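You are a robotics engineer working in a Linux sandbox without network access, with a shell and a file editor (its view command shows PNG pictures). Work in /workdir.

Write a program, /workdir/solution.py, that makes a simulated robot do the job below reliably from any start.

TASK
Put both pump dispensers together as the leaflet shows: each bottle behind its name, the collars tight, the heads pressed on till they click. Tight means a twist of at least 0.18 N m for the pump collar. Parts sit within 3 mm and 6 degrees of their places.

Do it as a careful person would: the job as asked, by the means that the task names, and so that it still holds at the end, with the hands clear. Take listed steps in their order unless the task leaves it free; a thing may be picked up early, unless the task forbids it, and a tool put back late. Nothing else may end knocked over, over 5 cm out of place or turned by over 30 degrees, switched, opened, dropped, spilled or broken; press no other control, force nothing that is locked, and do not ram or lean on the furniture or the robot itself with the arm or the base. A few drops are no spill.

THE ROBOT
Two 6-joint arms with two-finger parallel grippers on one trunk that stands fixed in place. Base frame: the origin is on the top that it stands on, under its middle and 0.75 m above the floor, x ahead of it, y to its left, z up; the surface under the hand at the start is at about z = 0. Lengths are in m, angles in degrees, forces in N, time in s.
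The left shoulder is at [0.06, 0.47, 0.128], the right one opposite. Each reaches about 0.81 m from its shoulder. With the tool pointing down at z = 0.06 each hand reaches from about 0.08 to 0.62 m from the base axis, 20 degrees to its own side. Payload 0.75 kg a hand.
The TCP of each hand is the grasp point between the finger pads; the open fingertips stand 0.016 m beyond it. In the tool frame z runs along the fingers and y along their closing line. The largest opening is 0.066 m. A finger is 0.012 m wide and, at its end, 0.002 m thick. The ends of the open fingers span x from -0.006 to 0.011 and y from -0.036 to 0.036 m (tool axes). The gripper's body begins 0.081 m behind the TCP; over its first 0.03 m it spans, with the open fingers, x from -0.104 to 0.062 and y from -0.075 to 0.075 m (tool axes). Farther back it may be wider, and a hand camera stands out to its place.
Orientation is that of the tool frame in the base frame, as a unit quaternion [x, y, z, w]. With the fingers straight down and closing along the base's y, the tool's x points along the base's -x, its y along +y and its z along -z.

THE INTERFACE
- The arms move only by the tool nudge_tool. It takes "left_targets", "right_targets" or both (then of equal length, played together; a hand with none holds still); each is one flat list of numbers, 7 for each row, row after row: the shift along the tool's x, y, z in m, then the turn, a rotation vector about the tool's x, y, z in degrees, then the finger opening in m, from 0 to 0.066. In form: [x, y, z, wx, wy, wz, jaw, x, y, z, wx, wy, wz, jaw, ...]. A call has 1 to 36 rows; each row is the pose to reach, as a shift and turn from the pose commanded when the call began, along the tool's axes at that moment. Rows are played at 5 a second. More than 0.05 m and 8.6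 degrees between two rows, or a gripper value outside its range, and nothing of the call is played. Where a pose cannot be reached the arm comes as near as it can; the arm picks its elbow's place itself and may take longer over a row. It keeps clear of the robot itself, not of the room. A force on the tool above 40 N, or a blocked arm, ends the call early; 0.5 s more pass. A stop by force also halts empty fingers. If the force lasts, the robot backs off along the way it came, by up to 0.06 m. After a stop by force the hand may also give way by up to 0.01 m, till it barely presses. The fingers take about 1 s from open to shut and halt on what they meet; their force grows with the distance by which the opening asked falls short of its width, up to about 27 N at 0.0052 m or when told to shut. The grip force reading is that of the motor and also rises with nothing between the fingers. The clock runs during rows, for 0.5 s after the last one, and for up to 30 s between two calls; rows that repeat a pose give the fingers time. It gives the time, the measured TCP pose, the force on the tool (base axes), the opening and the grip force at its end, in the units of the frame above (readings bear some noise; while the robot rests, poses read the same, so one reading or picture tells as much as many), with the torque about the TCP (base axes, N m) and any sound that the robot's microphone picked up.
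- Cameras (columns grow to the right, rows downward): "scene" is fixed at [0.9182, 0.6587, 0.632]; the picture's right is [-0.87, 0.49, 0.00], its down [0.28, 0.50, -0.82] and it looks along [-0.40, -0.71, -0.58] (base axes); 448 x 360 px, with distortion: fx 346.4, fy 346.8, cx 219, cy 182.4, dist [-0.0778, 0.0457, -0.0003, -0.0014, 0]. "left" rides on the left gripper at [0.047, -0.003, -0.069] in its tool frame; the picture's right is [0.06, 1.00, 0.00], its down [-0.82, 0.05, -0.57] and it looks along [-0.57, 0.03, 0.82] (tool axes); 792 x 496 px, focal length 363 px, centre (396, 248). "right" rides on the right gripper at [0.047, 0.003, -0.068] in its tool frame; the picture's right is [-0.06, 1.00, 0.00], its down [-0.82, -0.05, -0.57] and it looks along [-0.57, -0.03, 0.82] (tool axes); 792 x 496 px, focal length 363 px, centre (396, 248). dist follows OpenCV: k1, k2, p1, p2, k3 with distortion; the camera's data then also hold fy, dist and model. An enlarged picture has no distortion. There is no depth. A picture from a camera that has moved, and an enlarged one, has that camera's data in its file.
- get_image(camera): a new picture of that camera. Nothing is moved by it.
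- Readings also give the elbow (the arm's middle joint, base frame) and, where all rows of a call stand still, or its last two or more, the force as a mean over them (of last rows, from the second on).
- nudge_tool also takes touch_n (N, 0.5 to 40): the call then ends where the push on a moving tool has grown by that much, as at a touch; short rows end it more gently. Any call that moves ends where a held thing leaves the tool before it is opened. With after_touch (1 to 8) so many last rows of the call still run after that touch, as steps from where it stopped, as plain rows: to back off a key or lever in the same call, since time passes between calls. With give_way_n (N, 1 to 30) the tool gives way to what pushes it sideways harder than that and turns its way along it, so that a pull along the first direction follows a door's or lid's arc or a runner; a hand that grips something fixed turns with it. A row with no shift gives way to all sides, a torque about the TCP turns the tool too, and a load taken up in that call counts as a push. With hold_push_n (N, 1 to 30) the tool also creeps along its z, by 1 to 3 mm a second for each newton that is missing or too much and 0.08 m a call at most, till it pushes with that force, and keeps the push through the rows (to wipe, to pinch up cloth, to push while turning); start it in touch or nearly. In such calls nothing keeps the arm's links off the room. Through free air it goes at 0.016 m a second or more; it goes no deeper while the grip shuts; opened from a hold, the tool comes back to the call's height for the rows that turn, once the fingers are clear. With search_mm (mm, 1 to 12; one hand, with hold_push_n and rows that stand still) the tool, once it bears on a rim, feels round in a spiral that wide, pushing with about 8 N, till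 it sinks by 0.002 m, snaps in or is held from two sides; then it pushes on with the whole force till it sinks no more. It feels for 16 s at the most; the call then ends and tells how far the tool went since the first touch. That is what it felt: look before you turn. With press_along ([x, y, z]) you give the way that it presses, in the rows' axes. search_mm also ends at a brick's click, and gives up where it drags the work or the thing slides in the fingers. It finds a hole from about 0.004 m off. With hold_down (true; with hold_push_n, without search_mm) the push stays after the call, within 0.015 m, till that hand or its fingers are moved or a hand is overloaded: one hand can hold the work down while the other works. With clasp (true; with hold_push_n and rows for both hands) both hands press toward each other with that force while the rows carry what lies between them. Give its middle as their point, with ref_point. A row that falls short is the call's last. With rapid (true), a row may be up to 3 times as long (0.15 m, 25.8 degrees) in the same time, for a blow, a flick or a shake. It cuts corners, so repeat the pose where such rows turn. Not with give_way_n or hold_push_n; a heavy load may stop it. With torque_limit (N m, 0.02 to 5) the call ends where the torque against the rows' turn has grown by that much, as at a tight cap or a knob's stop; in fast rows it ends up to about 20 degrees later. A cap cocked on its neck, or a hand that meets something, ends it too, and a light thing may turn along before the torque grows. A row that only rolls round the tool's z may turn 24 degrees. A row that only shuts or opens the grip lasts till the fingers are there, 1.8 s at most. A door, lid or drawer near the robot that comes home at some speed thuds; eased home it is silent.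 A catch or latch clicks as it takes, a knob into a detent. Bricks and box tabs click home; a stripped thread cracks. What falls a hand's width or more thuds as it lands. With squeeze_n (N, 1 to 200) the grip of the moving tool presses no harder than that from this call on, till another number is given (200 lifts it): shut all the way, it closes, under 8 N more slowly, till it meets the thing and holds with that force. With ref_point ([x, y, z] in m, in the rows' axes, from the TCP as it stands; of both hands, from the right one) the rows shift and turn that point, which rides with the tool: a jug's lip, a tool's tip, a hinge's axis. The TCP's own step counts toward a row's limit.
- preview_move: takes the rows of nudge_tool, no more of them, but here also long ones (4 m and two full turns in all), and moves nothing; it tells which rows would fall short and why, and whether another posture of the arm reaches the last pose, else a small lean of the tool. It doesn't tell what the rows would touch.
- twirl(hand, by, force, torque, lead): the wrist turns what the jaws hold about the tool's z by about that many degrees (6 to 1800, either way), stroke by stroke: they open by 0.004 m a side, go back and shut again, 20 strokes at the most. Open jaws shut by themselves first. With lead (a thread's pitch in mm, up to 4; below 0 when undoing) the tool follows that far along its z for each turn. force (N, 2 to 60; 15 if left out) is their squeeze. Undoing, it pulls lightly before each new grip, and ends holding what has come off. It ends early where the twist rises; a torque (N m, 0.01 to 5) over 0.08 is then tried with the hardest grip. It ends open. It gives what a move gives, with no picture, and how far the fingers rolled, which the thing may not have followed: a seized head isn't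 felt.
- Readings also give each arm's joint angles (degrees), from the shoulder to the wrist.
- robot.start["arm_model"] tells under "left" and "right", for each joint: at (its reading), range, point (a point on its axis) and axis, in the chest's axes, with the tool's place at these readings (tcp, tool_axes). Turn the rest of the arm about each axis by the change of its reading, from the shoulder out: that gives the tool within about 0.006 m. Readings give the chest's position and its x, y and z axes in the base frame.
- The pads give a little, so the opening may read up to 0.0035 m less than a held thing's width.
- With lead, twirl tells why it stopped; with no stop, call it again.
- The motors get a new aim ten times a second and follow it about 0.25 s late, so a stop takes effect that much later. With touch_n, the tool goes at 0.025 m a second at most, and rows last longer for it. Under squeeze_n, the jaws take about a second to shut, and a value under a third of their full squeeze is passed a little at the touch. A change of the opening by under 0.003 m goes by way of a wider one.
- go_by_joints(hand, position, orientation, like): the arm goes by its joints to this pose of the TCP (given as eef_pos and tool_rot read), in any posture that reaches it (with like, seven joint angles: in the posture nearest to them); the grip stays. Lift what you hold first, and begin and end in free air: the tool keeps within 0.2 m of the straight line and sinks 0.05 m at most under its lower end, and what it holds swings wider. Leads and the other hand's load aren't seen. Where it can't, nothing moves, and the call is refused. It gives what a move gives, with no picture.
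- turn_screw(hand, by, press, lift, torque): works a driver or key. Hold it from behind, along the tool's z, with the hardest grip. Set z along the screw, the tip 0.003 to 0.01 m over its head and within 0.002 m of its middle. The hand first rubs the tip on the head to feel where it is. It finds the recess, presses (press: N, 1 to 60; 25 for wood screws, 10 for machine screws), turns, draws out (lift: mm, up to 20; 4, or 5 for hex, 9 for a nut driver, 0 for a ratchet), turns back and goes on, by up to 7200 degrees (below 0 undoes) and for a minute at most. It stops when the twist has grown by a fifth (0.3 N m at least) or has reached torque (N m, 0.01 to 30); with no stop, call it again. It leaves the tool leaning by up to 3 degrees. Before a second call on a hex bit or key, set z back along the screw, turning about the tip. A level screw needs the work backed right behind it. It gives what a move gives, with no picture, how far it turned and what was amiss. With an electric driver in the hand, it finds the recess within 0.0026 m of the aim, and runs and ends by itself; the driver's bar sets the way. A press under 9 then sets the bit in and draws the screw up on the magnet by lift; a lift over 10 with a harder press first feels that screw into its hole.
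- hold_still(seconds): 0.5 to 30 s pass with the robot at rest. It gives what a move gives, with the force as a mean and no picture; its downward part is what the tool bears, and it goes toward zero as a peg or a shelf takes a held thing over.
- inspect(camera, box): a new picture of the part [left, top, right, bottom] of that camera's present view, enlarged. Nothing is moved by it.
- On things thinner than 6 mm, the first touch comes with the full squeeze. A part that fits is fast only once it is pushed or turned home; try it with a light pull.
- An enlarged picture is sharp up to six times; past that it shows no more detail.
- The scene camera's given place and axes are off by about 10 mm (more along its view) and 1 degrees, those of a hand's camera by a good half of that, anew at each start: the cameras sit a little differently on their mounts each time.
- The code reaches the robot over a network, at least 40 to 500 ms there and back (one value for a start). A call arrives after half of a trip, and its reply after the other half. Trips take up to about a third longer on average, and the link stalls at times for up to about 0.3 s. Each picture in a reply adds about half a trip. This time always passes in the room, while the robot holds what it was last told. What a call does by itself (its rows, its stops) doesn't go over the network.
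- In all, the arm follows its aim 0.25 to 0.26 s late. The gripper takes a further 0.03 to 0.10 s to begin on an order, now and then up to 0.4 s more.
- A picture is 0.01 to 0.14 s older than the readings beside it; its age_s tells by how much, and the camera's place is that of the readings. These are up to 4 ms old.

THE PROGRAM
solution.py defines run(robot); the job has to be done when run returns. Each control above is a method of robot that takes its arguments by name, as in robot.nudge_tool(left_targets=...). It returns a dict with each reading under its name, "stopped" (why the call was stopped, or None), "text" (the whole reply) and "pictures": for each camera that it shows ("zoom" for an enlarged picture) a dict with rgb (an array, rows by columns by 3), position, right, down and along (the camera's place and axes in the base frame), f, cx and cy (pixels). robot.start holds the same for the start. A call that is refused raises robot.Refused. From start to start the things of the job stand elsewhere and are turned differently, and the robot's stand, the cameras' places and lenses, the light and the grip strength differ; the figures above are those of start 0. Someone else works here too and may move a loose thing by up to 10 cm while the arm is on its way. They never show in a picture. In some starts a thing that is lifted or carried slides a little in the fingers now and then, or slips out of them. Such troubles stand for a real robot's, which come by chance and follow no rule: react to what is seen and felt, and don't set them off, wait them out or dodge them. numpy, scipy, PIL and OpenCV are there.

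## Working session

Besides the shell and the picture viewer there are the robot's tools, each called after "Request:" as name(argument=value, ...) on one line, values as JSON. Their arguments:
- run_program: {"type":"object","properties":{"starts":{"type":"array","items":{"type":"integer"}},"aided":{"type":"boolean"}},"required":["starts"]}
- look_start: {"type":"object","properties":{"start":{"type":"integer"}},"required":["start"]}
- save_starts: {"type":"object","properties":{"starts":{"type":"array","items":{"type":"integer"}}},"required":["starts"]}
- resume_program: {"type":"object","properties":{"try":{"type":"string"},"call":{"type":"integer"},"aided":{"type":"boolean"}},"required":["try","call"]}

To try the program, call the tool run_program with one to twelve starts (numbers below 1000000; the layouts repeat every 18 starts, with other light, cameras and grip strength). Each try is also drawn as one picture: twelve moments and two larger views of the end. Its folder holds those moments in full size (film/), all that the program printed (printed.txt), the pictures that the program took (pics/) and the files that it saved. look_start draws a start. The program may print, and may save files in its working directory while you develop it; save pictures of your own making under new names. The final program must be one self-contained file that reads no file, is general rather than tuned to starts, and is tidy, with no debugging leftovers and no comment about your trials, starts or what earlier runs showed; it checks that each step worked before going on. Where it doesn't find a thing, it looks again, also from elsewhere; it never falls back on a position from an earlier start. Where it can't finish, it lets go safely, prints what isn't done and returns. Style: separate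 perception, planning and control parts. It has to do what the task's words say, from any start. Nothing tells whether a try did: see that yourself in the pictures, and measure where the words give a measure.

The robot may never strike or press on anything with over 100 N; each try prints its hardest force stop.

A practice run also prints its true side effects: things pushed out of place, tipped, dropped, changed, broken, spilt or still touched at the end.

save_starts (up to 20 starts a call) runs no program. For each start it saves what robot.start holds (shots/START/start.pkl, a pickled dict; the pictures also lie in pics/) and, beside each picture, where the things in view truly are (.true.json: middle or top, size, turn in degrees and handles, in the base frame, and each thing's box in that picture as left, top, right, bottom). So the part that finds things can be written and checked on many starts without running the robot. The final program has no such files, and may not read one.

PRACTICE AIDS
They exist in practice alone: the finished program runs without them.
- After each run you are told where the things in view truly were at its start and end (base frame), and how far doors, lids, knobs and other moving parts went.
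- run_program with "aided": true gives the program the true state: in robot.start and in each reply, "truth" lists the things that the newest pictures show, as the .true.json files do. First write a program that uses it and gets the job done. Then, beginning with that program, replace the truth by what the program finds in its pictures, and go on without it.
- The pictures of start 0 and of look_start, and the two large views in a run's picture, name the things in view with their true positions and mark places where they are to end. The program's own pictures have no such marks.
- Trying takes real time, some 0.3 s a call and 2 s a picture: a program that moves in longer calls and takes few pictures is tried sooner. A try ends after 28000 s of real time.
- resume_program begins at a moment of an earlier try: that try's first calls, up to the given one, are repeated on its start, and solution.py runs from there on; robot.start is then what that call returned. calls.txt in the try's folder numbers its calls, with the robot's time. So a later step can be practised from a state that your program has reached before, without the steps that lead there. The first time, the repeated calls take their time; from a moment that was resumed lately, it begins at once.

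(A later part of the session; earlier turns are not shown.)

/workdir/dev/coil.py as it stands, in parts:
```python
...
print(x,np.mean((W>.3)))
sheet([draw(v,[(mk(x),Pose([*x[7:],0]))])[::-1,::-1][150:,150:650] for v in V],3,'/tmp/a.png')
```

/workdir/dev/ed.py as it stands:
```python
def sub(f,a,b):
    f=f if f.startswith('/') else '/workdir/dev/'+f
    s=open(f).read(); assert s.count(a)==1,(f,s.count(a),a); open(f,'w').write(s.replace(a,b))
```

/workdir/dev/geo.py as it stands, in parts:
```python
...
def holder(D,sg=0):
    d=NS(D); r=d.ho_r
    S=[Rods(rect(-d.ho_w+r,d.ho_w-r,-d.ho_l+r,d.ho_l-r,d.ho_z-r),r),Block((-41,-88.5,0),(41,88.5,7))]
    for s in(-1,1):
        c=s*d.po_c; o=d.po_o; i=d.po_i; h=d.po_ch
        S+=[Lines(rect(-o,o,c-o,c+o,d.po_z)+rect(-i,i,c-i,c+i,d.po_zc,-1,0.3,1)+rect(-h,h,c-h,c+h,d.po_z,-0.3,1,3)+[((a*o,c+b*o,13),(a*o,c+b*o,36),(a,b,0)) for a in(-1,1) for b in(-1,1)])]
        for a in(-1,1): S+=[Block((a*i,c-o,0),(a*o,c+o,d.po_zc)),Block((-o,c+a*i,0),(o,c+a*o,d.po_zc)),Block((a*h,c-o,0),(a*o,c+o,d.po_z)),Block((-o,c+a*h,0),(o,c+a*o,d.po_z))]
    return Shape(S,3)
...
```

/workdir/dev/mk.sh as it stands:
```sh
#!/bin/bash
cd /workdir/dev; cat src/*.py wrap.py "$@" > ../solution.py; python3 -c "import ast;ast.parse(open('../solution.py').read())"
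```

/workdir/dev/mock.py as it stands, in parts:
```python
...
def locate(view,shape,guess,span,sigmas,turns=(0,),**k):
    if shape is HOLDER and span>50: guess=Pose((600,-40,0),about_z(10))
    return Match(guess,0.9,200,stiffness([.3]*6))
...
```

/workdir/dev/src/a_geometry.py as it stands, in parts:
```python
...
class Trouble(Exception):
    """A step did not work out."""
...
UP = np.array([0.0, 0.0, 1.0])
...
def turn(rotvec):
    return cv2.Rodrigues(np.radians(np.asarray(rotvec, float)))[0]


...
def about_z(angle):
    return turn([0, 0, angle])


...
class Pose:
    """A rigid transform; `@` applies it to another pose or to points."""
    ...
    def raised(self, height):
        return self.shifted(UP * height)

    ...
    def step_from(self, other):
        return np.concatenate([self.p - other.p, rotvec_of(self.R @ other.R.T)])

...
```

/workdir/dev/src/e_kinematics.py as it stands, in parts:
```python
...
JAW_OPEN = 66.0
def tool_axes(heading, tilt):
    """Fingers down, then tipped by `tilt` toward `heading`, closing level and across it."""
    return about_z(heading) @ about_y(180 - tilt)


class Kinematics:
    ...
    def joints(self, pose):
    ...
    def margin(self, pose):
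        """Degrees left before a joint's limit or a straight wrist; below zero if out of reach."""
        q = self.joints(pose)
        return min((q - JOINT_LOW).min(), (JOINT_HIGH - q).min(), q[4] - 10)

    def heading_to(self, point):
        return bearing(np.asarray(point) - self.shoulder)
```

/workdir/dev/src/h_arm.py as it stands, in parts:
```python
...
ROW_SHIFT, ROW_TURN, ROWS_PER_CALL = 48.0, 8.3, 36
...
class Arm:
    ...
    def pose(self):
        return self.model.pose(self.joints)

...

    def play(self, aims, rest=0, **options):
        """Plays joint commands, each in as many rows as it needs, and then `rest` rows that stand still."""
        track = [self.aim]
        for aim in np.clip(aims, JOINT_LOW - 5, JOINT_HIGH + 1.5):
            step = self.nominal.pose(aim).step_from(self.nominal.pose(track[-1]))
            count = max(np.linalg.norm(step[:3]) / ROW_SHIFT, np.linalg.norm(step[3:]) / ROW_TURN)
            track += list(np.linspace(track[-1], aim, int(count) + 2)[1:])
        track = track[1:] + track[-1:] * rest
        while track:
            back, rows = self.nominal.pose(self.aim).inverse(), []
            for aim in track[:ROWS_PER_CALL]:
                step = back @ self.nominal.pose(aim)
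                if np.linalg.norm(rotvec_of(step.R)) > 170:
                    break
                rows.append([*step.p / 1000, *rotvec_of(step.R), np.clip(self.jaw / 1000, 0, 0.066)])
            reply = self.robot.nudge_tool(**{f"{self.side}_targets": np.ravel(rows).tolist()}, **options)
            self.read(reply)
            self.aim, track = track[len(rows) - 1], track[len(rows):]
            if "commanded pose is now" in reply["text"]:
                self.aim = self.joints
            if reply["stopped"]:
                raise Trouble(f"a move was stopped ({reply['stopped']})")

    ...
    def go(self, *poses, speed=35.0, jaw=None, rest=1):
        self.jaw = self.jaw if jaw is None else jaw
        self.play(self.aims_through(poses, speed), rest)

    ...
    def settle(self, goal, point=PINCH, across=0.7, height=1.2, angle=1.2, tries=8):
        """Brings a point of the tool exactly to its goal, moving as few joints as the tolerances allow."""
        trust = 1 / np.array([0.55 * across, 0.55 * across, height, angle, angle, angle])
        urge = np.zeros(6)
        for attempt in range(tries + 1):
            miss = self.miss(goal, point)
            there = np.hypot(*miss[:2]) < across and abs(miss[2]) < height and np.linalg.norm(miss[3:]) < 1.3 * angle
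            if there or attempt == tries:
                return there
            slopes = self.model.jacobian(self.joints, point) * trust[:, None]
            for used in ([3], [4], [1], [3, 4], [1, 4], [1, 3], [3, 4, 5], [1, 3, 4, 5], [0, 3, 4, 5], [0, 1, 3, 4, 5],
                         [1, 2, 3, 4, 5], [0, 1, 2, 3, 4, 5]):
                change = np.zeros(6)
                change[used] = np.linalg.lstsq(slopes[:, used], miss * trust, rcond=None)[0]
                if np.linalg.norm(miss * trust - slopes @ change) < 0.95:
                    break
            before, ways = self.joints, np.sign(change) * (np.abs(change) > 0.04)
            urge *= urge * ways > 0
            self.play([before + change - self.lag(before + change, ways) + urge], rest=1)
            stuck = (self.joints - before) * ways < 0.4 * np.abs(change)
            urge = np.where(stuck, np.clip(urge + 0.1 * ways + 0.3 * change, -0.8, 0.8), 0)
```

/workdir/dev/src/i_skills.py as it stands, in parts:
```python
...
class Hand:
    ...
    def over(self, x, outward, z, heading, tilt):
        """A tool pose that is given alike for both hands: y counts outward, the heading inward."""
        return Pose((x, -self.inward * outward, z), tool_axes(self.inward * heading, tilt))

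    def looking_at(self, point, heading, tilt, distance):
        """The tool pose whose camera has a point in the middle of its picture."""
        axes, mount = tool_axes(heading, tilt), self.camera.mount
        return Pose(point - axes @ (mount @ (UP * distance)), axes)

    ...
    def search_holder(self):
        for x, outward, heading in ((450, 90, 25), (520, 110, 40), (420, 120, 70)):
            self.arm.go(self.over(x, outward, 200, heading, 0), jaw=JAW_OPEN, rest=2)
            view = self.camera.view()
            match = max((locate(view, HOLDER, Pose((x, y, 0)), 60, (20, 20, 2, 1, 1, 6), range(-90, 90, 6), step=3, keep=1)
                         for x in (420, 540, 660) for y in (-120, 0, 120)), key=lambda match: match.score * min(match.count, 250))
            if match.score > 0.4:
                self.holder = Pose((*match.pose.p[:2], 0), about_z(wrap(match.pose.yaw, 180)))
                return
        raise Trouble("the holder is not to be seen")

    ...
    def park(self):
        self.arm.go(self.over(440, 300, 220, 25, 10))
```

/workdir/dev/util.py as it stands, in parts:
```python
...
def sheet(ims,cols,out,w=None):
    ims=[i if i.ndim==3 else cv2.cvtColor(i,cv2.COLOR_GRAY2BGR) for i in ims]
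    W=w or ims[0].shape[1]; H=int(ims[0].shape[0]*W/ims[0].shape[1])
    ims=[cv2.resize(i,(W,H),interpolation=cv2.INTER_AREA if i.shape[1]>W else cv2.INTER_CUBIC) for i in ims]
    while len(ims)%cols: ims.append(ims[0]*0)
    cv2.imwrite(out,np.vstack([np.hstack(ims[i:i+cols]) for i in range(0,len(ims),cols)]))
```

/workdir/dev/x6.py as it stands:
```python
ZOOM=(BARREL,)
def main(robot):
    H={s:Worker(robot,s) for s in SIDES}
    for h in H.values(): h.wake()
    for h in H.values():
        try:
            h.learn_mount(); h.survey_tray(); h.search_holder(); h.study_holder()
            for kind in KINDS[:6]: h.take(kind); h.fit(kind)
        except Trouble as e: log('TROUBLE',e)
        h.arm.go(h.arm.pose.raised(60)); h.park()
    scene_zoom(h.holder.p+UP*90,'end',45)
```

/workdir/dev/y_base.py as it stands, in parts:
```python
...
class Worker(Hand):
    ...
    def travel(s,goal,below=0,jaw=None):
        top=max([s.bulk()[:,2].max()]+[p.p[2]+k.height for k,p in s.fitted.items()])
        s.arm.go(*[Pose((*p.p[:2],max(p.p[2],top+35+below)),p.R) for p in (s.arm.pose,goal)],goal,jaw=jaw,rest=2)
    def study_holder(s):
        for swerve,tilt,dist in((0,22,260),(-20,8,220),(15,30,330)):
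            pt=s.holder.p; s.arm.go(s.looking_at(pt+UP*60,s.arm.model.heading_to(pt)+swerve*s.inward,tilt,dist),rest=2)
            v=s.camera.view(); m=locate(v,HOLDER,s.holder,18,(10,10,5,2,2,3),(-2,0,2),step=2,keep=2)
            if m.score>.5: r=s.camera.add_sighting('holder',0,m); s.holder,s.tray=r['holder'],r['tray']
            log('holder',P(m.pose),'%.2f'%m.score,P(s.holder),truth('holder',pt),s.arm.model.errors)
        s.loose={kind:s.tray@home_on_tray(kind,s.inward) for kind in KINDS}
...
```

```bash
cd /workdir/dev; python3 - <<'E'
from ed import sub
sub('src/h_arm.py','''            step = self.nominal.pose(aim).step_from(self.nominal.pose(track[-1]))
            count = max(np.linalg.norm(step[:3]) / ROW_SHIFT, np.linalg.norm(step[3:]) / ROW_TURN)
            track += list(np.linspace(track[-1], aim, int(count) + 2)[1:])
''','''            track += self.rows_between(track[-1], aim)
''')
sub('src/h_arm.py','''    def play(self''','''    def rows_between(self, start, end):
        step = self.nominal.pose(end).step_from(self.nominal.pose(start))
        if np.linalg.norm(step[:3]) < ROW_SHIFT and np.linalg.norm(step[3:]) < ROW_TURN:
            return [end]
        return self.rows_between(start, (start + end) / 2) + self.rows_between((start + end) / 2, end)

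    def play(self''')
E
./mk.sh y_base.py x6.py; python3 mock.py 0 | cut -c1-200; grep -E "TAKE|settle|down" /tmp/mock/log.txt | cut -c1-150 | head -30
```

```text
 318   437   host barrel [c 592.0 5.1 z23.0 y10.0 l0.0] chg [0. 0. 0.] sc 0.90 n 200 -
 318   437   seat [592.05   5.1  120.  ]
 319   437   held piston grip at [ 2.73 -0.   13.28] chg [ 0. -0.  0.  0. -0. -0.] sc 0.90 n 200 [c 511.4 75.8 z68.0 y-10.0 l8.6] -
 319   437   stack (600.0 -40.0 0.0 y10.0 l0.0) sc 0.90 n 200 -
 319   437   host barrel [c 592.0 5.1 z23.0 y10.0 l0.0] chg [0. 0. 0.] sc 0.90 n 200 -
 319   437   seat [592.05   5.1  120.  ]
 327   446   settle False 8 [ 183.66 -162.24  158.38  -30.88  -37.84    1.58]
 329   461   down 7 [ 78.68 -69.01  77.9   -5.6   -6.38   0.  ] [ 0.3  0.5 -0.2]
 330   469   down 1 [ 77.7  -68.15  76.66  -5.6   -6.38   0.  ] [ 0.3  0.5 -0.2]
 331   469   held piston grip at [ 2.73 -0.   13.28] chg [-0. -0. -0. -0. -0.  0.] sc 0.90 n 200 [c 516.8 71.1 z44.3 y-10.0 l8.5] -
 334   472 DONE piston [c 592.0 5.1 z120.0 y10.0 l0.0] sc 0.90 n 200 - bottle -
 337   475 cpu 9.810518477

  28    31 TAKE right bottle [ 20.22  -7.7  130.68   0.    17.01   0.  ] tilt 40
  33    36 settle True 1 [ 0.12  0.04 -0.01  0.1  -0.27  0.  ]
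  41    44   settle True 0 [ 0.06  0.04 -0.02  0.01 -0.01  0.  ]
  42    45   down 21 [ 0.06  0.04 -0.02  0.01 -0.01  0.  ] [-0.3  0.2 -0.4]
  43    47   down -1 [ 0.06  0.05 -0.01  0.01 -0.01  0.  ] [-0.3  0.2 -0.4]
  47    50 TAKE right seal [  21.26   14.09  123.93   70.01   27.07 -102.1 ] tilt 40
  52    56 settle True 1 [ 0.41  0.16 -0.31  0.08 -0.21 -0.  ]
  60    63   settle True 0 [ 0.04  0.03 -0.01  0.01 -0.01  0.  ]
  61    64   down 2 [ 0.12 -0.07 -0.01 -0.01 -0.02 -0.03] [-0.3  0.2 -0.4]
  62    65   down 0.5 [ 0.11 -0.06 -0.52 -0.02  0.02 -0.04] [-0.3  0.2 -0.4]
  66    68 TAKE right barrel [16.76 12.84 95.99 -0.   49.17 -0.  ] tilt 22
  71    74 settle True 1 [ 0.1   0.03 -0.04  0.07 -0.23 -0.  ]
  88    91   settle False 8 [223.87 151.97 132.28  31.04 -45.17   1.23]
  90   104   down 38 [51.36 35.85 62.63  4.86 -6.96  0.  ] [-0.3  0.2 -0.4]
  91   108   down 0 [43.75 30.52 57.47  4.86 -6.97  0.04] [-0.3  0.2 -0.4]
  95   111 TAKE right ball [ 28.61  18.54 110.55  -0.    16.9    0.  ] tilt 34
 100   118 settle True 1 [ 0.35  0.19 -0.23  0.09 -0.19  0.03]
 108   125   settle True 0 [ 0.11  0.07 -0.35  0.   -0.   -0.  ]
 109   126   down 48.5 [ 0.06  0.07  0.02  0.01 -0.02  0.01] [-0.3  0.2 -0.4]
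 113   129 TAKE right spring [ 33.45  30.84  92.1  -47.28  32.97  73.58] tilt 40
 118   134 settle True 1 [ 0.28  0.21 -0.2   0.11 -0.16  0.  ]
 126   142   settle True 0 [ 0.12  0.04 -0.46 -0.01  0.01 -0.02]
 127   143   down 31 [ 0.08 -0.01 -0.02  0.01 -0.01 -0.02] [-0.3  0.2 -0.4]
 128   144   down 22.5 [ 0.09 -0.02 -0.02  0.01 -0.01 -0.03] [-0.3  0.2 -0.4]
 132   147 TAKE right piston [   0.59   44.     65.37   41.78   74.7  -102.06] tilt 40
 137   153 settle True 1 [ 0.33  0.01 -0.19  0.   -0.2  -0.  ]
 145   161   settle True 0 [ 0.11  0.07  0.62 -0.    0.   -0.  ]
 146   162   down 7 [ 0.07  0.04 -0.25 -0.    0.   -0.  ] [-0.3  0.2 -0.4]
 147   163   down 1 [ 0.06  0.04 -0.51 -0.01  0.02 -0.  ] [-0.3  0.2 -0.4]
 176   196 TAKE left bottle [-20.22  -0.78 115.47  -0.    43.3   -0.  ] tilt 22
```

```bash
cd /workdir/dev; python3 - <<'E'
from ed import sub
sub('src/h_arm.py','''        self.jaw = self.jaw if jaw is None else jaw
''','''        if self.model.margin(poses[-1]) < -8:
            raise Trouble(f"the {self.side} arm does not reach that far")
        self.jaw = self.jaw if jaw is None else jaw
''')
sub('src/h_arm.py','''            before, ways = self.joints,''','''            change /= max(1, np.abs(change).max() / 5)
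            before, ways = self.joints,''')
sub('mock.py','guess=Pose((600,-40,0),about_z(10))','guess=Pose((float(os.environ.get("X",450)),-10,0),about_z(10))')
E
./mk.sh y_base.py x6.py; python3 mock.py 0 | tail -2; grep -E "TAKE|False|TROU" /tmp/mock/log.txt | cut -c1-150 | head -30
```

```text
  39    45 cpu 2.136334199

  20    21 TROUBLE the right arm does not reach that far
  37    41 TROUBLE the left arm does not reach that far
```

```bash
cd /workdir/dev; python3 - <<'E'
from ed import sub
sub('y_base.py','''for swerve,tilt,dist in((0,22,260),(-20,8,220),(15,30,330)):
            pt=s.holder.p; s.arm.go(s.looking_at(pt+UP*60,s.arm.model.heading_to(pt)+swerve*s.inward,tilt,dist),rest=2)''','''for swerve,tilt,back,z in((0,22,50,170),(-20,15,90,110)):
            pt=s.holder.p; hd=s.arm.model.heading_to(pt)+swerve*s.inward; s.arm.go(Pose(pt+about_z(hd)@(-back,0,z),tool_axes(hd,tilt)),rest=2)''')
E
./mk.sh y_base.py x6.py; python3 mock.py 0 | tail -2; grep -E "TAKE|False|TROU" /tmp/mock/log.txt | cut -c1-150 | head -30
```

```text
  39    45 cpu 1.982886904

  20    21 TROUBLE the right arm does not reach that far
  37    41 TROUBLE the left arm does not reach that far
```

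```bash
cd /workdir/dev; python3 - <<'E'
from ed import sub
sub('src/i_skills.py','''        for x, outward, heading in ((450, 90, 25), (520, 110, 40), (420, 120, 70)):
            self.arm.go(self.over(x, outward, 200, heading, 0), jaw=JAW_OPEN, rest=2)''','''        for x, outward, heading in ((440, 110, 25), (490, 160, 45), (400, 120, 60)):
            self.arm.go(self.over(x, outward, 200, heading, 8), jaw=JAW_OPEN, rest=2)''')
E
./mk.sh y_base.py x6.py; python3 mock.py 0 | tail -2; grep -E "TAKE|False|TROU" /tmp/mock/log.txt | cut -c1-150 | head -30
```

```text
 143   144 cpu 3.842411085

  26    28 TAKE right bottle [ 20.22  -0.78 115.47   0.    43.3   -0.  ] tilt 22
  45    48 TAKE right seal [ 32.97  14.2  114.92  -0.    28.88  -0.  ] tilt 22
  64    65 TAKE right barrel [ 16.76   9.87 102.07   0.    40.07  -0.  ] tilt 28
  87    89 TAKE right ball [28.61 22.38 99.42  0.   36.2   0.  ] tilt 22
 105   106 TAKE right spring [24.99 33.68 79.72 -0.   44.59 -0.  ] tilt 22
 124   124 TAKE right piston [ 13.01  33.88  75.69   5.52  55.2  -19.2 ] tilt 16
```

```bash
cd /workdir/dev; tail -30 /tmp/mock/log.txt | cut -c1-200
```

```text
 126   128 spot piston [c 595.0 -330.0 z8.0 y0.0 l0.0] sc 0.90 n 200 moved [0. 0. 0.] -
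 128   129 spot piston [c 595.0 -330.0 z8.0 y0.0 l0.0] sc 0.90 n 200 moved [0. 0. 0.] -
 129   130 settle True 1 [ 0.34  0.08 -0.19  0.05 -0.19 -0.  ]
 131   132 gap 9.7 0.1 [ 0.34  0.08 -0.19  0.05 -0.19 -0.  ]
 133   133   held piston grip at [ 2.73  0.   13.28] chg [-0.  0.  0.  0.  0. -0.] sc 0.90 n 200 [c 594.8 -329.9 z33.2 y0.0 l0.0] -
 135   137   held piston grip at [ 2.73  0.   13.28] chg [ 0.  0.  0. -0. -0. -0.] sc 0.90 n 200 [c 457.9 -55.1 z152.1 y20.0 l0.0] -
 135   137   stack (450.0 -10.0 0.0 y10.0 l0.0) sc 0.90 n 200 -
 135   137   host barrel [c 458.0 -55.1 z23.0 y10.0 l0.0] chg [0. 0. 0.] sc 0.90 n 200 -
 135   137   seat [457.95 -55.1  120.  ]
 137   138   held piston grip at [ 2.73  0.   13.28] chg [ 0. -0. -0. -0.  0. -0.] sc 0.90 n 200 [c 457.9 -55.3 z133.4 y20.0 l0.0] -
 137   138   stack (450.0 -10.0 0.0 y10.0 l0.0) sc 0.90 n 200 -
 137   138   host barrel [c 458.0 -55.1 z23.0 y10.0 l0.0] chg [0. 0. 0.] sc 0.90 n 200 -
 137   138   seat [457.95 -55.1  120.  ]
 137   138   settle True 0 [0.08 0.15 0.62 0.   0.01 0.  ]
 138   139   down 7 [ 0.07  0.16 -0.38  0.    0.01  0.02] [-0.3  0.2 -0.4]
 139   141   down 1 [ 0.06  0.17  0.55  0.07 -0.06  0.05] [-0.3  0.2 -0.4]
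 140   141   held piston grip at [ 2.73  0.   13.28] chg [-0.  0.  0.  0.  0.  0.] sc 0.90 n 200 [c 457.9 -55.2 z120.5 y20.0 l0.1] -
 143   144 DONE piston [c 458.0 -55.1 z120.0 y10.0 l0.0] sc 0.90 n 200 - bottle -
 143   144 Traceback (most recent call last):
  File "/workdir/solution.py", line 1104, in run
    try: main(robot)
         ~~~~^^^^^^^
  File "/workdir/solution.py", line 1220, in main
    h.arm.go(h.arm.pose.raised(60)); h.park()
    ~~~~~~~~^^^^^^^^^^^^^^^^^^^^^^^
  File "/workdir/solution.py", line 963, in go
    raise Trouble(f"the {self.side} arm does not reach that far")
Trouble: the right arm does not reach that far

 143   144 cpu 3.842411085
```

```bash
cd /workdir/dev; python3 - <<'E'
from ed import sub
sub('src/e_kinematics.py','''    def heading_to(''','''    def eased(self, pose):
        """The pose, tipped outward as far as it takes to keep the elbow bent."""
        across = about_z(self.heading_to(pose.p))[:, 1]
        poses = [Pose(pose.p, turn(-across * angle) @ pose.R) for angle in range(0, 41, 2)]
        return next((pose for pose in poses if self.joints(pose)[2] > 40), poses[-1])

    def heading_to(''')
sub('y_base.py','[Pose((*p.p[:2],max(p.p[2],top+35+below)),p.R) for','[s.arm.model.eased(Pose((*p.p[:2],max(p.p[2],top+35+below)),p.R)) for')
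sub('x6.py','h.arm.go(h.arm.pose.raised(60)); h.park()','h.travel(h.over(440, 300, 220, 25, 10))')
E
./mk.sh y_base.py x6.py; python3 mock.py 0 | tail -2; grep -E "False|TROU" /tmp/mock/log.txt | cut -c1-150 | head -30
```

```text
 283   288 cpu 7.208108448
```

Request:
run_program(starts=[0,9], aided=true)

```text
start 0: the program ran to its end; ended at 286 s after 218 calls; force stops 0; side effects: none; picture: runs/013_start0/film.png
truly, at the start (base frame, m): dispenser holder middle [0.451, 0.005, 0.019], turned 75.0 degrees; soap bottle middle [0.45, -0.352, 0.06], turned 92.0 degrees; neck seal middle [0.437, -0.252, 0.013], turned -88.0 degrees; pump barrel middle [0.535, -0.349, 0.062], turned -88.0 degrees; valve ball middle [0.507, -0.25, 0.027], turned -88.0 degrees; pump spring middle [0.582, -0.247, 0.021], turned -88.0 degrees; pump piston middle [0.605, -0.347, 0.03], turned -88.0 degrees; hand rub bottle middle [0.415, 0.294, 0.06], turned 96.0 degrees; neck seal middle [0.416, 0.194, 0.013], turned -84.0 degrees; pump barrel middle [0.499, 0.304, 0.062], turned -84.0 degrees; valve ball middle [0.485, 0.202, 0.027], turned -84.0 degrees; pump spring middle [0.56, 0.21, 0.021], turned -84.0 degrees; pump piston middle [0.569, 0.312, 0.03], turned -84.0 degrees; pump collar middle [0.664, -0.245, 0.022], turned -88.0 degrees; pump head middle [0.679, -0.344, 0.019], turned 92.0 degrees; pump collar middle [0.641, 0.219, 0.022], turned -84.0 degrees
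truly, at the end (base frame, m): dispenser holder middle [0.451, 0.005, 0.019], turned 75.0 degrees; soap bottle middle [0.445, -0.021, 0.062], turned 165.0 degrees; neck seal middle [0.478, -0.337, 0.013], turned -98.0 degrees; pump barrel middle [0.535, -0.349, 0.062], turned -88.0 degrees; valve ball middle [0.507, -0.25, 0.027], turned -88.0 degrees; pump spring middle [0.582, -0.247, 0.021], turned -88.0 degrees; pump piston middle [0.605, -0.347, 0.03], turned -88.0 degrees; hand rub bottle middle [0.375, 0.07, 0.052], turned 74.0 degrees; neck seal middle [0.375, 0.07, 0.103], turned -95.0 degrees; pump barrel middle [0.375, 0.07, 0.064], turned -114.0 degrees; pump spring middle [0.378, 0.066, 0.123], turned -118.0 degrees; pump piston middle [0.411, 0.052, 0.007], turned -30.0 degrees; pump collar middle [0.664, -0.245, 0.022], turned -88.0 degrees; pump head middle [0.679, -0.344, 0.019], turned 92.0 degrees; pump collar middle [0.641, 0.219, 0.022], turned -84.0 degrees; pump head middle [0.642, 0.32, 0.019], turned 96.0 degrees

start 9: the program ran to its end; ended at 299 s after 226 calls; force stops 0; side effects: none; picture: runs/013_start9/film.png
truly, at the start (base frame, m): dispenser holder middle [0.427, -0.011, 0.019], turned 64.0 degrees; soap bottle middle [0.458, -0.34, 0.06], turned 94.0 degrees; neck seal middle [0.442, -0.24, 0.013], turned -86.0 degrees; pump barrel middle [0.543, -0.334, 0.062], turned -86.0 degrees; valve ball middle [0.512, -0.236, 0.027], turned -86.0 degrees; pump spring middle [0.586, -0.231, 0.021], turned -86.0 degrees; pump piston middle [0.613, -0.33, 0.03], turned -86.0 degrees; hand rub bottle middle [0.443, 0.291, 0.06], turned 99.0 degrees; neck seal middle [0.45, 0.191, 0.013], turned -81.0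 degrees; pump barrel middle [0.527, 0.305, 0.062], turned -80.0 degrees; valve ball middle [0.519, 0.202, 0.027], turned -81.0 degrees; pump spring middle [0.593, 0.215, 0.021], turned -81.0 degrees; pump piston middle [0.596, 0.317, 0.03], turned -81.0 degrees; pump collar middle [0.668, -0.226, 0.022], turned -86.0 degrees; pump head middle [0.686, -0.325, 0.019], turned 94.0 degrees; pump collar middle [0.674, 0.228, 0.022], turned -81.0 degrees
truly, at the end (base frame, m): dispenser holder middle [0.427, -0.011, 0.019], turned 64.0 degrees; soap bottle middle [0.407, -0.053, 0.064], turned 154.0 degrees; neck seal middle [0.43, -0.018, 0.027], turned -34.0 degrees; pump barrel middle [0.444, -0.027, 0.085], turned -96.0 degrees; hand rub bottle middle [0.43, 0.038, 0.063], turned 64.0 degrees; neck seal middle [0.506, 0.233, 0.013], turned -79.0 degrees; pump barrel middle [0.527, 0.305, 0.062], turned -81.0 degrees; valve ball middle [0.519, 0.202, 0.027], turned -81.0 degrees; pump spring middle [0.593, 0.215, 0.021], turned -81.0 degrees; pump piston middle [0.596, 0.317, 0.03], turned -81.0 degrees; pump collar middle [0.668, -0.226, 0.022], turned -86.0 degrees; pump head middle [0.686, -0.325, 0.019], turned 94.0 degrees; pump collar middle [0.674, 0.228, 0.022], turned -81.0 degrees; pump head middle [0.669, 0.329, 0.019], turned 99.0 degrees; hand rub pump board middle [0.555, 0.259, 0.042], turned 99.0 degrees; soap pump board middle [0.56, -0.283, 0.042], turned 94.0 degrees
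```

```bash
cd /workdir; cut -c1-190 runs/013_start0/log.txt | head -48
```

```text
  24    37 holder (451.4 5.8 -1.5 y-15.4 l0.2) 0.90 (450.4 6.4 0.0 y-15.3 l0.0) TRUE(451 5 z0..38 y-15 l0) [-1.89 -0.36  0.08  4.93  0.73  2.59  0.11  0.28  0.62 -0.21 -0.01  0.06 -0.24]
  26    40 holder (450.8 5.8 -1.4 y-15.5 l0.2) 0.90 (450.2 6.6 0.0 y-15.2 l0.0) TRUE(451 5 z0..38 y-15 l0) [-1.8  -0.45  0.05  4.88  0.75  2.5  -0.01  0.08  0.4  -0.22  0.04  0.06 -1.09]
  26    40 TAKE right bottle [ 19.33  -0.21 114.98  -5.27  42.82  -2.17] tilt 22
  28    44 spot bottle [c 447.9 -349.5 z4.6 y-0.4 l0.8] sc 0.78 n 73 moved [-0.11 -1.8  -3.4 ] TRUE(450 -352 z8..112 y2 l0)
  30    46 spot bottle [c 448.4 -349.4 z8.4 y1.5 l0.3] sc 0.93 n 70 moved [0.7  0.96 3.82] TRUE(450 -352 z8..112 y2 l0)
  33    50 settle True 3 [ 0.37 -0.46 -0.43 -0.41  0.76 -0.51]
  35    52 gap 31.6 12.8 [-0.44 -0.78 -1.01 -0.44  0.88 -0.52]
  37    54   held bottle grip at [ 3.82 -0.08 13.47] chg [-0.18 -0.08 -0.2   0.   -0.28 -0.25] sc 0.96 n 43 [c 447.5 -348.3 z32.8 y2.0 l0.1] TRUE(450 -351 z32..137 y2 l0)
  39    59   held bottle grip at [ 3.77 -0.11 13.55] chg [-0.05 -0.03  0.08 -0.03  0.06  0.04] sc 0.99 n 43 [c 438.7 -38.7 z60.1 y74.9 l0.3] TRUE(440 -41 z60..165 y75 l0)
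  39    59   stack (447.7 -0.6 2.7 y-14.8 l0.1) sc 0.76 n 103 TRUE(451 5 z0..38 y-15 l0)
  39    59   seat [436.08 -44.87  15.7 ]
  41    61   held bottle grip at [ 3.74 -0.11 13.61] chg [-0.03 -0.    0.05  0.12  0.03  0.06] sc 0.96 n 43 [c 435.8 -44.8 z43.0 y75.1 l0.1] TRUE(437 -48 z44..148 y75 l0)
  41    61   stack (447.9 0.1 2.4 y-15.0 l0.8) sc 0.64 n 158 TRUE(451 5 z0..38 y-15 l0)
  41    61   seat [436.17 -44.2   15.51]
  43    63   settle True 2 [-0.53 -0.15  0.09  0.05  0.81 -0.05]
  44    64   down 21 [ 0.93 -1.59 -0.92 -0.1   0.2  -0.18] [-1.6 -0.9  3.5]
  45    66   down -1 [ -2.28 -11.44 -16.96  -2.43   1.05   0.35] [ 5.5  7.9 14.4]
  46    66   held bottle grip at [ 3.88 -0.02 13.94] chg [ 0.14  0.09  0.33  0.38  2.03 -0.28] sc 0.63 n 42 [c 438.2 -37.0 z30.9 y74.7 l1.0] TRUE(438 -43 z34..142 y75 l5)
  49    70 DONE bottle [c 438.0 -45.6 z15.3 y-15.0 l1.0] sc 0.54 n 28 TRUE(445 -21 z12..113 y75 l55) bottle TRUE(445 -21 z12..113 y75 l55)
  49    70 TAKE right seal [ 32.41  13.73 115.96  -5.43  27.92  -1.97] tilt 22
  51    74 spot seal [c 444.8 -251.6 z4.9 y1.2 l0.0] sc 0.07 n 130 moved [ 8.82 -2.99 -3.08] TRUE(456 -291 z8..19 y-181 l1)
  51    74 TROUBLE lost seal
  71   106 holder (423.1 62.3 0.9 y75.5 l0.2) 0.58 (423.2 62.0 0.0 y75.4 l0.0) TRUE(451 5 z0..38 y-15 l0) [ 0.39  0.05  0.   -1.01 -1.41 -1.86  0.79  0.42 -0.17 -0.03 -0.05 -0.04  0.65]
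  73   109 holder (422.4 62.4 0.8 y75.4 l0.4) 0.43 (423.2 62.0 0.0 y75.4 l0.0) TRUE(451 5 z0..38 y-15 l0) [ 0.39  0.05  0.   -1.01 -1.41 -1.86  0.79  0.42 -0.17 -0.03 -0.05 -0.04  0.65]
  73   109 TAKE left bottle [-26.44  -1.56 116.45   0.99  44.52   1.86] tilt 22
  75   112 spot bottle [c 418.6 294.2 z7.3 y10.3 l0.9] sc 0.74 n 68 moved [-0.73 -1.42 -0.71] TRUE(415 294 z8..112 y6 l0)
  77   114 spot bottle [c 418.5 294.6 z9.3 y6.4 l0.0] sc 0.76 n 99 moved [0.14 1.09 1.96] TRUE(415 294 z8..112 y6 l0)
  81   119 settle True 4 [-0.24  0.6   0.51  0.2  -0.1   0.03]
  83   122 gap 32.4 13.1 [-0.75  0.81  0.33  0.3   0.1   0.02]
  85   123   held bottle grip at [ 3.27 -0.04 12.53] chg [-0.56 -0.04  0.23 -0.3  -0.15  0.26] sc 0.73 n 76 [c 418.1 294.3 z31.6 y6.2 l0.4] TRUE(414 294 z30..135 y7 l0)
  87   128   held bottle grip at [ 2.44  0.31 12.84] chg [-0.83  0.34  0.31 -0.42 -0.19 -0.77] sc 0.72 n 79 [c 380.2 71.1 z59.5 y-13.7 l0.2] TRUE(374 71 z59..163 y-14 l0)
  87   128   stack (422.1 62.7 1.6 y75.2 l0.5) sc 0.71 n 174 TRUE(451 5 z0..38 y-15 l0)
  87   128   seat [377.86  74.35  14.61]
  89   129   held bottle grip at [ 2.88  0.28 12.69] chg [ 0.44 -0.03 -0.15 -0.73 -0.72 -2.91] sc 0.73 n 83 [c 378.4 71.7 z41.5 y-11.9 l0.3] TRUE(373 72 z40..145 y-15 l1)
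  89   129   stack (422.2 62.7 1.6 y75.1 l0.6) sc 0.61 n 197 TRUE(451 5 z0..38 y-15 l0)
  89   129   seat [377.89  74.38  14.73]
  95   136   settle True 6 [-0.28 -0.15 -0.63 -0.07  0.73 -0.2 ]
  96   137   down 21 [ 0.54  0.71  2.8  -0.1  -0.18 -0.16] [-0.8  0.6  1. ]
  97   139   down -1 [-0.29 -0.66  1.07 -0.13 -0.24 -0.2 ] [ 0.4 -0.8  2.7]
  98   139   held bottle grip at [ 3.15  0.15 12.77] chg [ 0.27 -0.13  0.09 -0.26 -0.32 -0.81] sc 0.74 n 84 [c 377.8 74.7 z12.4 y-13.9 l0.5] TRUE(373 75 z11..117 y-18 l2)
 101   143 DONE bottle [c 379.9 70.8 z14.6 y74.8 l0.3] sc 0.48 n 98 TRUE(374 71 z0..104 y-16 l0) bottle TRUE(374 71 z0..104 y-16 l0)
 101   143 TAKE left seal [-37.87  16.21 111.78   0.98  31.42   1.88] tilt 22
 103   146 spot seal [c 420.3 194.3 z8.1 y6.2 l0.2] sc 0.80 n 136 moved [ 0.34 -0.03  0.14] TRUE(416 194 z8..18 y-174 l0)
 105   148 spot seal [c 420.4 194.1 z8.1 y6.2 l0.1] sc 0.80 n 132 moved [ 0.09 -0.28 -0.04] TRUE(416 194 z8..18 y-174 l0)
 108   152 settle True 3 [ 0.5   0.43  0.38 -0.18 -0.41 -0.89]
 110   154 gap 30.9 12.5 [ 0.25  0.48  0.19 -0.09 -0.44 -1.23]
 112   156   held seal grip at [ 2.56  0.03 13.62] chg [-0.45  0.03  0.83  0.1  -0.66 -0.15] sc 0.75 n 117 [c 419.1 193.5 z32.6 y6.2 l0.7] TRUE(414 194 z33..43 y-173 l0)
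 114   159   held seal grip at [ 2.95  0.03 12.8 ] chg [ 0.39  0.   -0.82 -0.03  1.01  0.05] sc 0.63 n 115 [c 378.9 71.7 z139.8 y-5.1 l1.1] TRUE(374 71 z139..150 y-185 l1)
```

```bash
cd /workdir/dev; cat > v.py <<'E'
# usage: v.py run cols width [crop=x0,y0,x1,y1] patterns...
import sys; from util import *
d,cols,w=sys.argv[1],int(sys.argv[2]),int(sys.argv[3]); A=sys.argv[4:]; crop=None
if A[0].startswith('crop='): crop=list(map(int,A.pop(0)[5:].split(',')))
ims=[]
for a in A:
    for f in sorted(glob.glob(f'/workdir/runs/{d}/{a}')):
        if f.endswith('json'): continue
        im=cv2.imread(f)
        if crop and im.shape[1]==792: im=im[crop[1]:crop[3],crop[0]:crop[2]]
        im=cv2.resize(im,(w,int(im.shape[0]*w/im.shape[1])),interpolation=cv2.INTER_AREA if im.shape[1]>w else cv2.INTER_CUBIC)
        t=f.split('runs/')[1].split('start')[1].replace('pics/','')[:-4]
        for c,k in(((0,0,0),3),((0,255,255),1)): cv2.putText(im,t,(3,14),0,.45,c,k,cv2.LINE_AA)
        ims.append(im)
sheet(ims,cols,'/tmp/a.png'); print(len(ims))
E
ls ../runs/013_start0 | tr '\n' ' '; python3 v.py 013_start0 2 720 'v0038_seat*' 'v0040_seat*' 'v0027*' 'v0045*'; cut -c1-170 ../runs/013_start0/log.txt | sed -n '49,200p' | grep -v stack
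```

```text
calls.txt film film.png log.txt pics printed.txt rec.pkl solution.py v0027_spot_bottle.jpg v0029_spot_bottle.jpg v0036_held_bottle.jpg v0038_held_bottle.jpg v0038_seat_bottle.jpg v0040_held_bottle.jpg v0040_seat_bottle.jpg v0045_held_bottle.jpg v0048_done_bottle.jpg v0050_spot_seal.jpg v0074_spot_bottle.jpg v0076_spot_bottle.jpg v0084_held_bottle.jpg v0086_held_bottle.jpg v0086_seat_bottle.jpg v0088_held_bottle.jpg v0088_seat_bottle.jpg v0097_held_bottle.jpg v0100_done_bottle.jpg v0102_spot_seal.jpg v0104_spot_seal.jpg v0111_held_seal.jpg v0113_held_seal.jpg v0113_seat_seal.jpg v0115_held_seal.jpg v0115_seat_seal.jpg v0120_held_seal.jpg v0123_done_seal.jpg v0125_spot_barrel.jpg v0127_spot_barrel.jpg v0134_held_barrel.jpg v0137_held_barrel.jpg v0137_seat_barrel.jpg v0139_held_barrel.jpg v0139_seat_barrel.jpg v0141_held_barrel.jpg v0141_seat_barrel.jpg v0147_held_barrel.jpg v0150_done_barrel.jpg v0152_spot_ball.jpg v0154_spot_ball.jpg v0162_held_ball.jpg v0164_held_ball.jpg v0164_seat_ball.jpg v0166_held_ball.jpg v0166_seat_ball.jpg v0169_held_ball.jpg v0172_done_ball.jpg v0174_spot_spring.jpg v0176_spot_spring.jpg v0182_held_spring.jpg v0184_held_spring.jpg v0184_seat_spring.jpg v0186_held_spring.jpg v0186_seat_spring.jpg v0192_held_spring.jpg v0195_done_spring.jpg v0197_spot_piston.jpg v0199_spot_piston.jpg v0204_held_piston.jpg v0206_held_piston.jpg v0206_seat_piston.jpg v0208_held_piston.jpg v0208_seat_piston.jpg v0213_held_piston.jpg v0216_done_piston.jpg z0135_held_barrel.jpg z0218_end.jpg 4
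 114   159   host bottle [c 378.9 71.3 z16.2 y74.8 l1.1] chg [-0.24  0.35 -0.01] sc 0.49 n 81 TRUE(374 71 z0..104 y-16 l0)
 114   159   seat [379.86  71.16 114.18]
 116   161   held seal grip at [ 2.88  0.03 12.9 ] chg [-0.06  0.    0.1   0.06 -0.05 -0.1 ] sc 0.64 n 115 [c 379.5 71.5 z120.3 y-4.9 l0.2] TRUE(375 71 z120..130 y-184 l1
 116   161   host bottle [c 378.9 71.1 z15.7 y74.8 l1.0] chg [0.18 0.24 0.  ] sc 0.50 n 87 TRUE(374 71 z0..104 y-16 l0)
 116   161   seat [379.8  71.2 113.7]
 118   163   settle True 2 [ 0.53 -0.15 -0.48  0.57  0.33  0.1 ]
 119   164   down 2 [-0.07  0.39 -0.87  0.09  0.1   0.22] [ 0.8 -1.2  2.3]
 120   166   down 0.5 [ 0.56 -0.64  1.06  0.02  0.09  0.26] [ 0.9 -0.9  2.5]
 121   166   held seal grip at [ 2.62 -0.   13.48] chg [-0.26 -0.03  0.58 -0.13 -0.76  0.2 ] sc 0.69 n 117 [c 379.2 71.4 z112.8 y-5.3 l0.8] TRUE(374 72 z113..123 y-185 l0
 124   169 DONE seal [c 379.9 71.9 z115.8 y75.2 l2.1] sc 0.10 n 136 TRUE(374 70 z98..108 y-183 l0) bottle TRUE(374 71 z0..104 y-16 l0)
 124   169 TAKE left barrel [-20.94  10.88  98.8    0.99  49.73   1.88] tilt 22
 126   172 spot barrel [c 503.7 304.2 z8.1 y6.2 l0.2] sc 0.73 n 128 moved [0.18 0.31 0.08] TRUE(499 304 z8..115 y-174 l0)
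 128   174 spot barrel [c 503.1 304.5 z8.5 y6.2 l0.3] sc 0.83 n 118 moved [-0.86  0.43  0.46] TRUE(499 304 z8..115 y-174 l0)
 131   178 settle True 3 [-0.54  0.23 -0.6  -0.07  0.11 -0.12]
 133   181 gap 30.8 12.3 [-0.05  0.38 -0.25 -0.   -0.01 -0.12]
 135   184   held barrel grip at [ 2.3  -0.01 14.2 ] chg [-0.96 -0.01  1.03  0.47 -0.97 -0.61] sc 0.74 n 120 [c 504.8 302.9 z98.4 y6.4 l0.8] TRUE(500 303 z98..206 y-174 l
 138   188   held barrel grip at [ 2.63 -0.03 13.61] chg [ 0.32 -0.02 -0.59 -0.3   0.77  0.53] sc 0.86 n 116 [c 377.1 71.8 z132.5 y-25.7 l0.4] TRUE(372 71 z132..239 y-206
 138   188   host seal [c 381.6 71.7 z113.5 y75.2 l0.6] chg [ 0.13 -0.35  0.02] sc 0.15 n 57 TRUE(374 70 z98..108 y-183 l0)
 138   188   seat [381.57  71.73  25.49]
 140   189   held barrel grip at [ 2.63 -0.03 13.61] chg [-0.    0.   -0.   -0.02 -0.05  0.03] sc 0.86 n 116 [c 383.8 71.4 z121.3 y-25.0 l0.1] TRUE(379 71 z121..228 y-205
 140   189   host seal [c 380.4 71.9 z113.3 y75.3 l0.7] chg [-0.73  0.37 -0.04] sc 0.15 n 50 TRUE(374 70 z98..108 y-183 l0)
 140   189   seat [380.39  71.92  25.29]
 142   191   held barrel grip at [ 2.66 -0.03 13.55] chg [ 0.03  0.   -0.06  0.01  0.05 -0.01] sc 0.86 n 116 [c 381.2 73.3 z69.1 y-24.7 l0.3] TRUE(377 72 z69..176 y-205 l
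 142   191   host seal [c 380.8 71.9 z113.3 y75.5 l0.3] chg [0.98 0.64 0.07] sc 0.16 n 92 TRUE(374 70 z98..108 y-183 l0)
 142   191   seat [380.77  71.91  25.31]
 145   195   settle True 3 [-0.08  1.08  0.35  0.48  0.03 -0.05]
 146   196   down 38 [ 0.52 -0.52  1.33 -0.03 -0.01 -0.14] [ 1.  -0.1  2. ]
 147   199   down 0 [ 0.02  0.72  1.36  0.02 -0.01 -0.12] [ 0.2 -0.5  2.3]
 148   199   held barrel grip at [ 2.63 -0.   13.62] chg [-0.03  0.02  0.08 -0.15  0.57  0.23] sc 0.69 n 114 [c 380.2 71.9 z23.8 y-24.6 l0.6] TRUE(375 71 z23..131 y-205 l
 151   203 DONE barrel [c 380.9 71.8 z25.8 y75.5 l0.3] sc 0.10 n 119 TRUE(375 71 z10..117 y-206 l0) bottle TRUE(374 71 z0..104 y-16 l0)
 151   203 TAKE left ball [-32.4   23.36  97.8    0.98  38.24   1.89] tilt 22
 153   206 spot ball [c 490.3 201.9 z20.0 y6.2 l0.0] sc 0.81 n 45 moved [ 0.7  -0.04 -1.03] TRUE(485 202 z21..33 y-174 l0)
 155   208 spot ball [c 489.7 202.2 z20.9 y6.2 l0.0] sc 0.78 n 45 moved [-0.57  0.37  0.93] TRUE(485 202 z21..33 y-174 l0)
 159   213 settle True 4 [-0.28  0.19 -0.32  0.11  0.02 -0.23]
 161   215 gap 10.6 13.6 [-0.21  0.2  -0.31  0.07  0.03 -0.13]
 163   217   held ball grip at [ 3.26 -0.07 13.34] chg [-0.11 -0.07  0.16 -0.    0.02  0.01] sc 0.97 n 24 [c 489.1 202.9 z46.1 y6.0 l0.3] TRUE(484 202 z46..59 y-174 l4)
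 165   220   held ball grip at [ 3.18 -0.13 14.12] chg [-0.09 -0.06  0.77 -0.    0.04  0.01] sc 0.73 n 23 [c 379.4 73.1 z149.3 y-14.9 l0.3] TRUE(374 73 z150..163 y-195 l3
 165   220   host barrel [c 380.2 72.2 z24.0 y75.3 l0.5] chg [-0.9   0.34 -0.  ] sc 0.08 n 141 TRUE(375 71 z10..117 y-206 l0)
 165   220   seat [379.77  72.    83.97]
 167   222   held ball grip at [ 2.67  0.05 14.75] chg [-0.51  0.18  0.63  0.01  0.08 -0.02] sc 0.56 n 24 [c 381.9 72.8 z129.8 y-14.7 l0.2] TRUE(376 73 z130..144 y-195 l4
 167   222   host barrel [c 379.7 73.5 z24.1 y75.2 l0.6] chg [-0.53  1.08 -0.06] sc 0.09 n 92 TRUE(375 71 z10..117 y-206 l0)
 167   222   seat [379.26  73.13  84.12]
 168   224   settle True 1 [-0.38 -0.14  0.27  0.05 -0.22  0.16]
 169   225   down 48.5 [-0.62  0.33  0.19  0.06  0.18  0.19] [ 6.2 -5.3  1.6]
 170   225   held ball grip at [ 2.47  0.07 15.21] chg [-0.2   0.02  0.45  0.    0.04 -0.  ] sc 0.65 n 24 [c 379.6 72.6 z132.4 y-15.0 l0.1] TRUE(374 74 z133..146 y-195 l4
 173   228 DONE ball [c 379.3 73.1 z84.1 y75.2 l0.0] sc 0.00 n 0 TRUE(375 71 z63..83 y-218 l64) bottle TRUE(374 71 z0..104 y-16 l0)
 173   228 TAKE left spring [-27.71  33.68  79.74   0.99  45.99   1.89] tilt 22
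 175   232 spot spring [c 565.1 210.5 z7.7 y66.5 l0.1] sc 0.58 n 168 moved [ 0.97  0.56 -0.31] TRUE(560 210 z8..33 y-174 l0)
 177   234 spot spring [c 567.0 209.1 z4.8 y4.7 l0.0] sc 0.49 n 189 moved [ 1.89 -1.41 -2.88] TRUE(560 210 z8..33 y-174 l0)
 179   236 settle True 2 [-0.42 -0.29  0.77 -0.03  0.23  0.21]
 181   239 gap 13.4 11.5 [-0.64 -0.44  0.5  -0.1   0.27  0.36]
 183   241   held spring grip at [ 3.5   0.22 12.79] chg [ 0.36  0.22  0.39  0.15 -2.69 -0.13] sc 0.42 n 156 [c 565.9 210.0 z30.8 y4.7 l2.6] TRUE(559 211 z35..60 y-185 l1
 185   244   held spring grip at [ 3.85  0.37 11.74] chg [ 0.34  0.15 -1.05  0.57 -0.86 -0.66] sc 0.38 n 153 [c 376.3 72.7 z152.1 y-14.7 l1.1] TRUE(370 73 z155..181 y-205
 185   244   host barrel [c 379.4 73.0 z23.3 y75.3 l0.7] chg [-0.04 -0.27 -0.19] sc 0.19 n 132 TRUE(375 71 z10..117 y-204 l0)
 185   244   seat [378.74  73.06  95.31]
 187   246   held spring grip at [ 3.88  0.29 12.22] chg [ 0.04 -0.08  0.48 -0.01  0.34 -0.12] sc 0.40 n 154 [c 378.4 73.5 z130.4 y-14.6 l0.3] TRUE(372 74 z133..160 y-205
 187   246   host barrel [c 379.3 73.1 z23.0 y75.0 l0.7] chg [-0.06 -0.22 -0.03] sc 0.14 n 118 TRUE(375 71 z10..117 y-204 l0)
 187   246   seat [378.62  73.08  95.04]
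 190   250   settle True 3 [-0.61 -0.18  1.01  0.59  0.52  0.03]
 191   251   down 31 [-0.04  0.11 -1.15  0.33  0.16  0.05] [-2.1  1.3  0.1]
 192   253   down 22.5 [ 0.1  -1.13  1.04 -0.02  0.11  0.14] [ 1.9 -0.3  3. ]
 193   253   held spring grip at [ 3.79  0.42 12.45] chg [-0.09  0.13  0.23  0.25 -0.6  -0.37] sc 0.41 n 154 [c 378.3 74.3 z116.3 y-14.9 l0.7] TRUE(372 75 z119..146 y-206
 196   256 DONE spring [c 378.5 73.4 z94.7 y75.1 l0.5] sc 0.26 n 43 TRUE(377 67 z107..138 y-210 l58) bottle TRUE(374 71 z0..104 y-16 l0)
 196   256 TAKE left piston [-17.58  30.65  81.37   0.98  53.39   1.88] tilt 16
 198   260 spot piston [c 572.7 312.4 z8.7 y6.2 l0.2] sc 0.67 n 182 moved [-0.45  0.93  0.67] TRUE(568 312 z8..52 y-174 l0)
 200   262 spot piston [c 572.8 312.4 z8.2 y6.2 l0.2] sc 0.74 n 174 moved [ 0.03  0.02 -0.46] TRUE(568 312 z8..52 y-174 l0)
 201   264 settle True 1 [-0.9   0.1   0.67 -0.07 -0.09  0.08]
 203   266 gap 10.0 13.4 [-1.81 -0.01  0.35 -0.12  0.16  0.15]
 205   268   held piston grip at [ 3.4   0.03 12.62] chg [-1.16  0.03  0.44  0.52 -1.22 -0.52] sc 0.62 n 151 [c 572.6 312.6 z32.9 y6.5 l1.5] TRUE(568 312 z33..77 y-174 l1
 207   272   held piston grip at [ 3.39  0.11 12.42] chg [-0.02  0.08 -0.2  -0.36 -0.56  0.37] sc 0.59 n 151 [c 377.6 74.2 z151.2 y-25.5 l0.9] TRUE(372 74 z151..195 y-206
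 207   272   host barrel [c 379.5 72.9 z23.4 y75.1 l0.6] chg [-0.   -0.08 -0.04] sc 0.31 n 109 TRUE(375 71 z10..117 y-204 l0)
 207   272   seat [379.16  73.32 120.44]
 209   274   held piston grip at [ 3.55  0.04 12.19] chg [ 0.17 -0.07 -0.23  0.06  0.22 -0.05] sc 0.60 n 151 [c 380.3 74.7 z133.4 y-24.8 l0.2] TRUE(375 74 z133..177 y-205
 209   274   host barrel [c 379.6 72.5 z23.4 y75.1 l0.6] chg [-0.19 -0.33 -0.15] sc 0.29 n 102 TRUE(375 71 z10..117 y-204 l0)
 209   274   seat [379.16  72.9  120.36]
 211   276   settle True 2 [ 0.4   0.09 -0.05  0.5  -0.46  0.16]
 212   278   down 7 [-2.28  0.06 -3.2   0.36  0.57  0.01] [ 2.4 -1.8  7.8]
 213   279   down 1 [-2.43  2.23 -7.62  0.97  0.82 -0.12] [ 3.5 -1.6 11.5]
 214   279   held piston grip at [ 3.32  0.04 10.89] chg [-0.24 -0.01 -1.3  -0.41  4.44  0.55] sc 0.57 n 152 [c 380.5 71.8 z130.4 y-25.3 l3.2] TRUE(375 72 z130..175 y-204
 215   281    >> ['heard: thud'] None
 217   283 DONE piston [c 378.8 72.8 z120.8 y75.1 l0.5] sc 0.20 n 178 TRUE(411 52 z-4..18 y-120 l95) bottle TRUE(375 70 z0..104 y-16 l0)
 219   286 cpu 26.661986616
```

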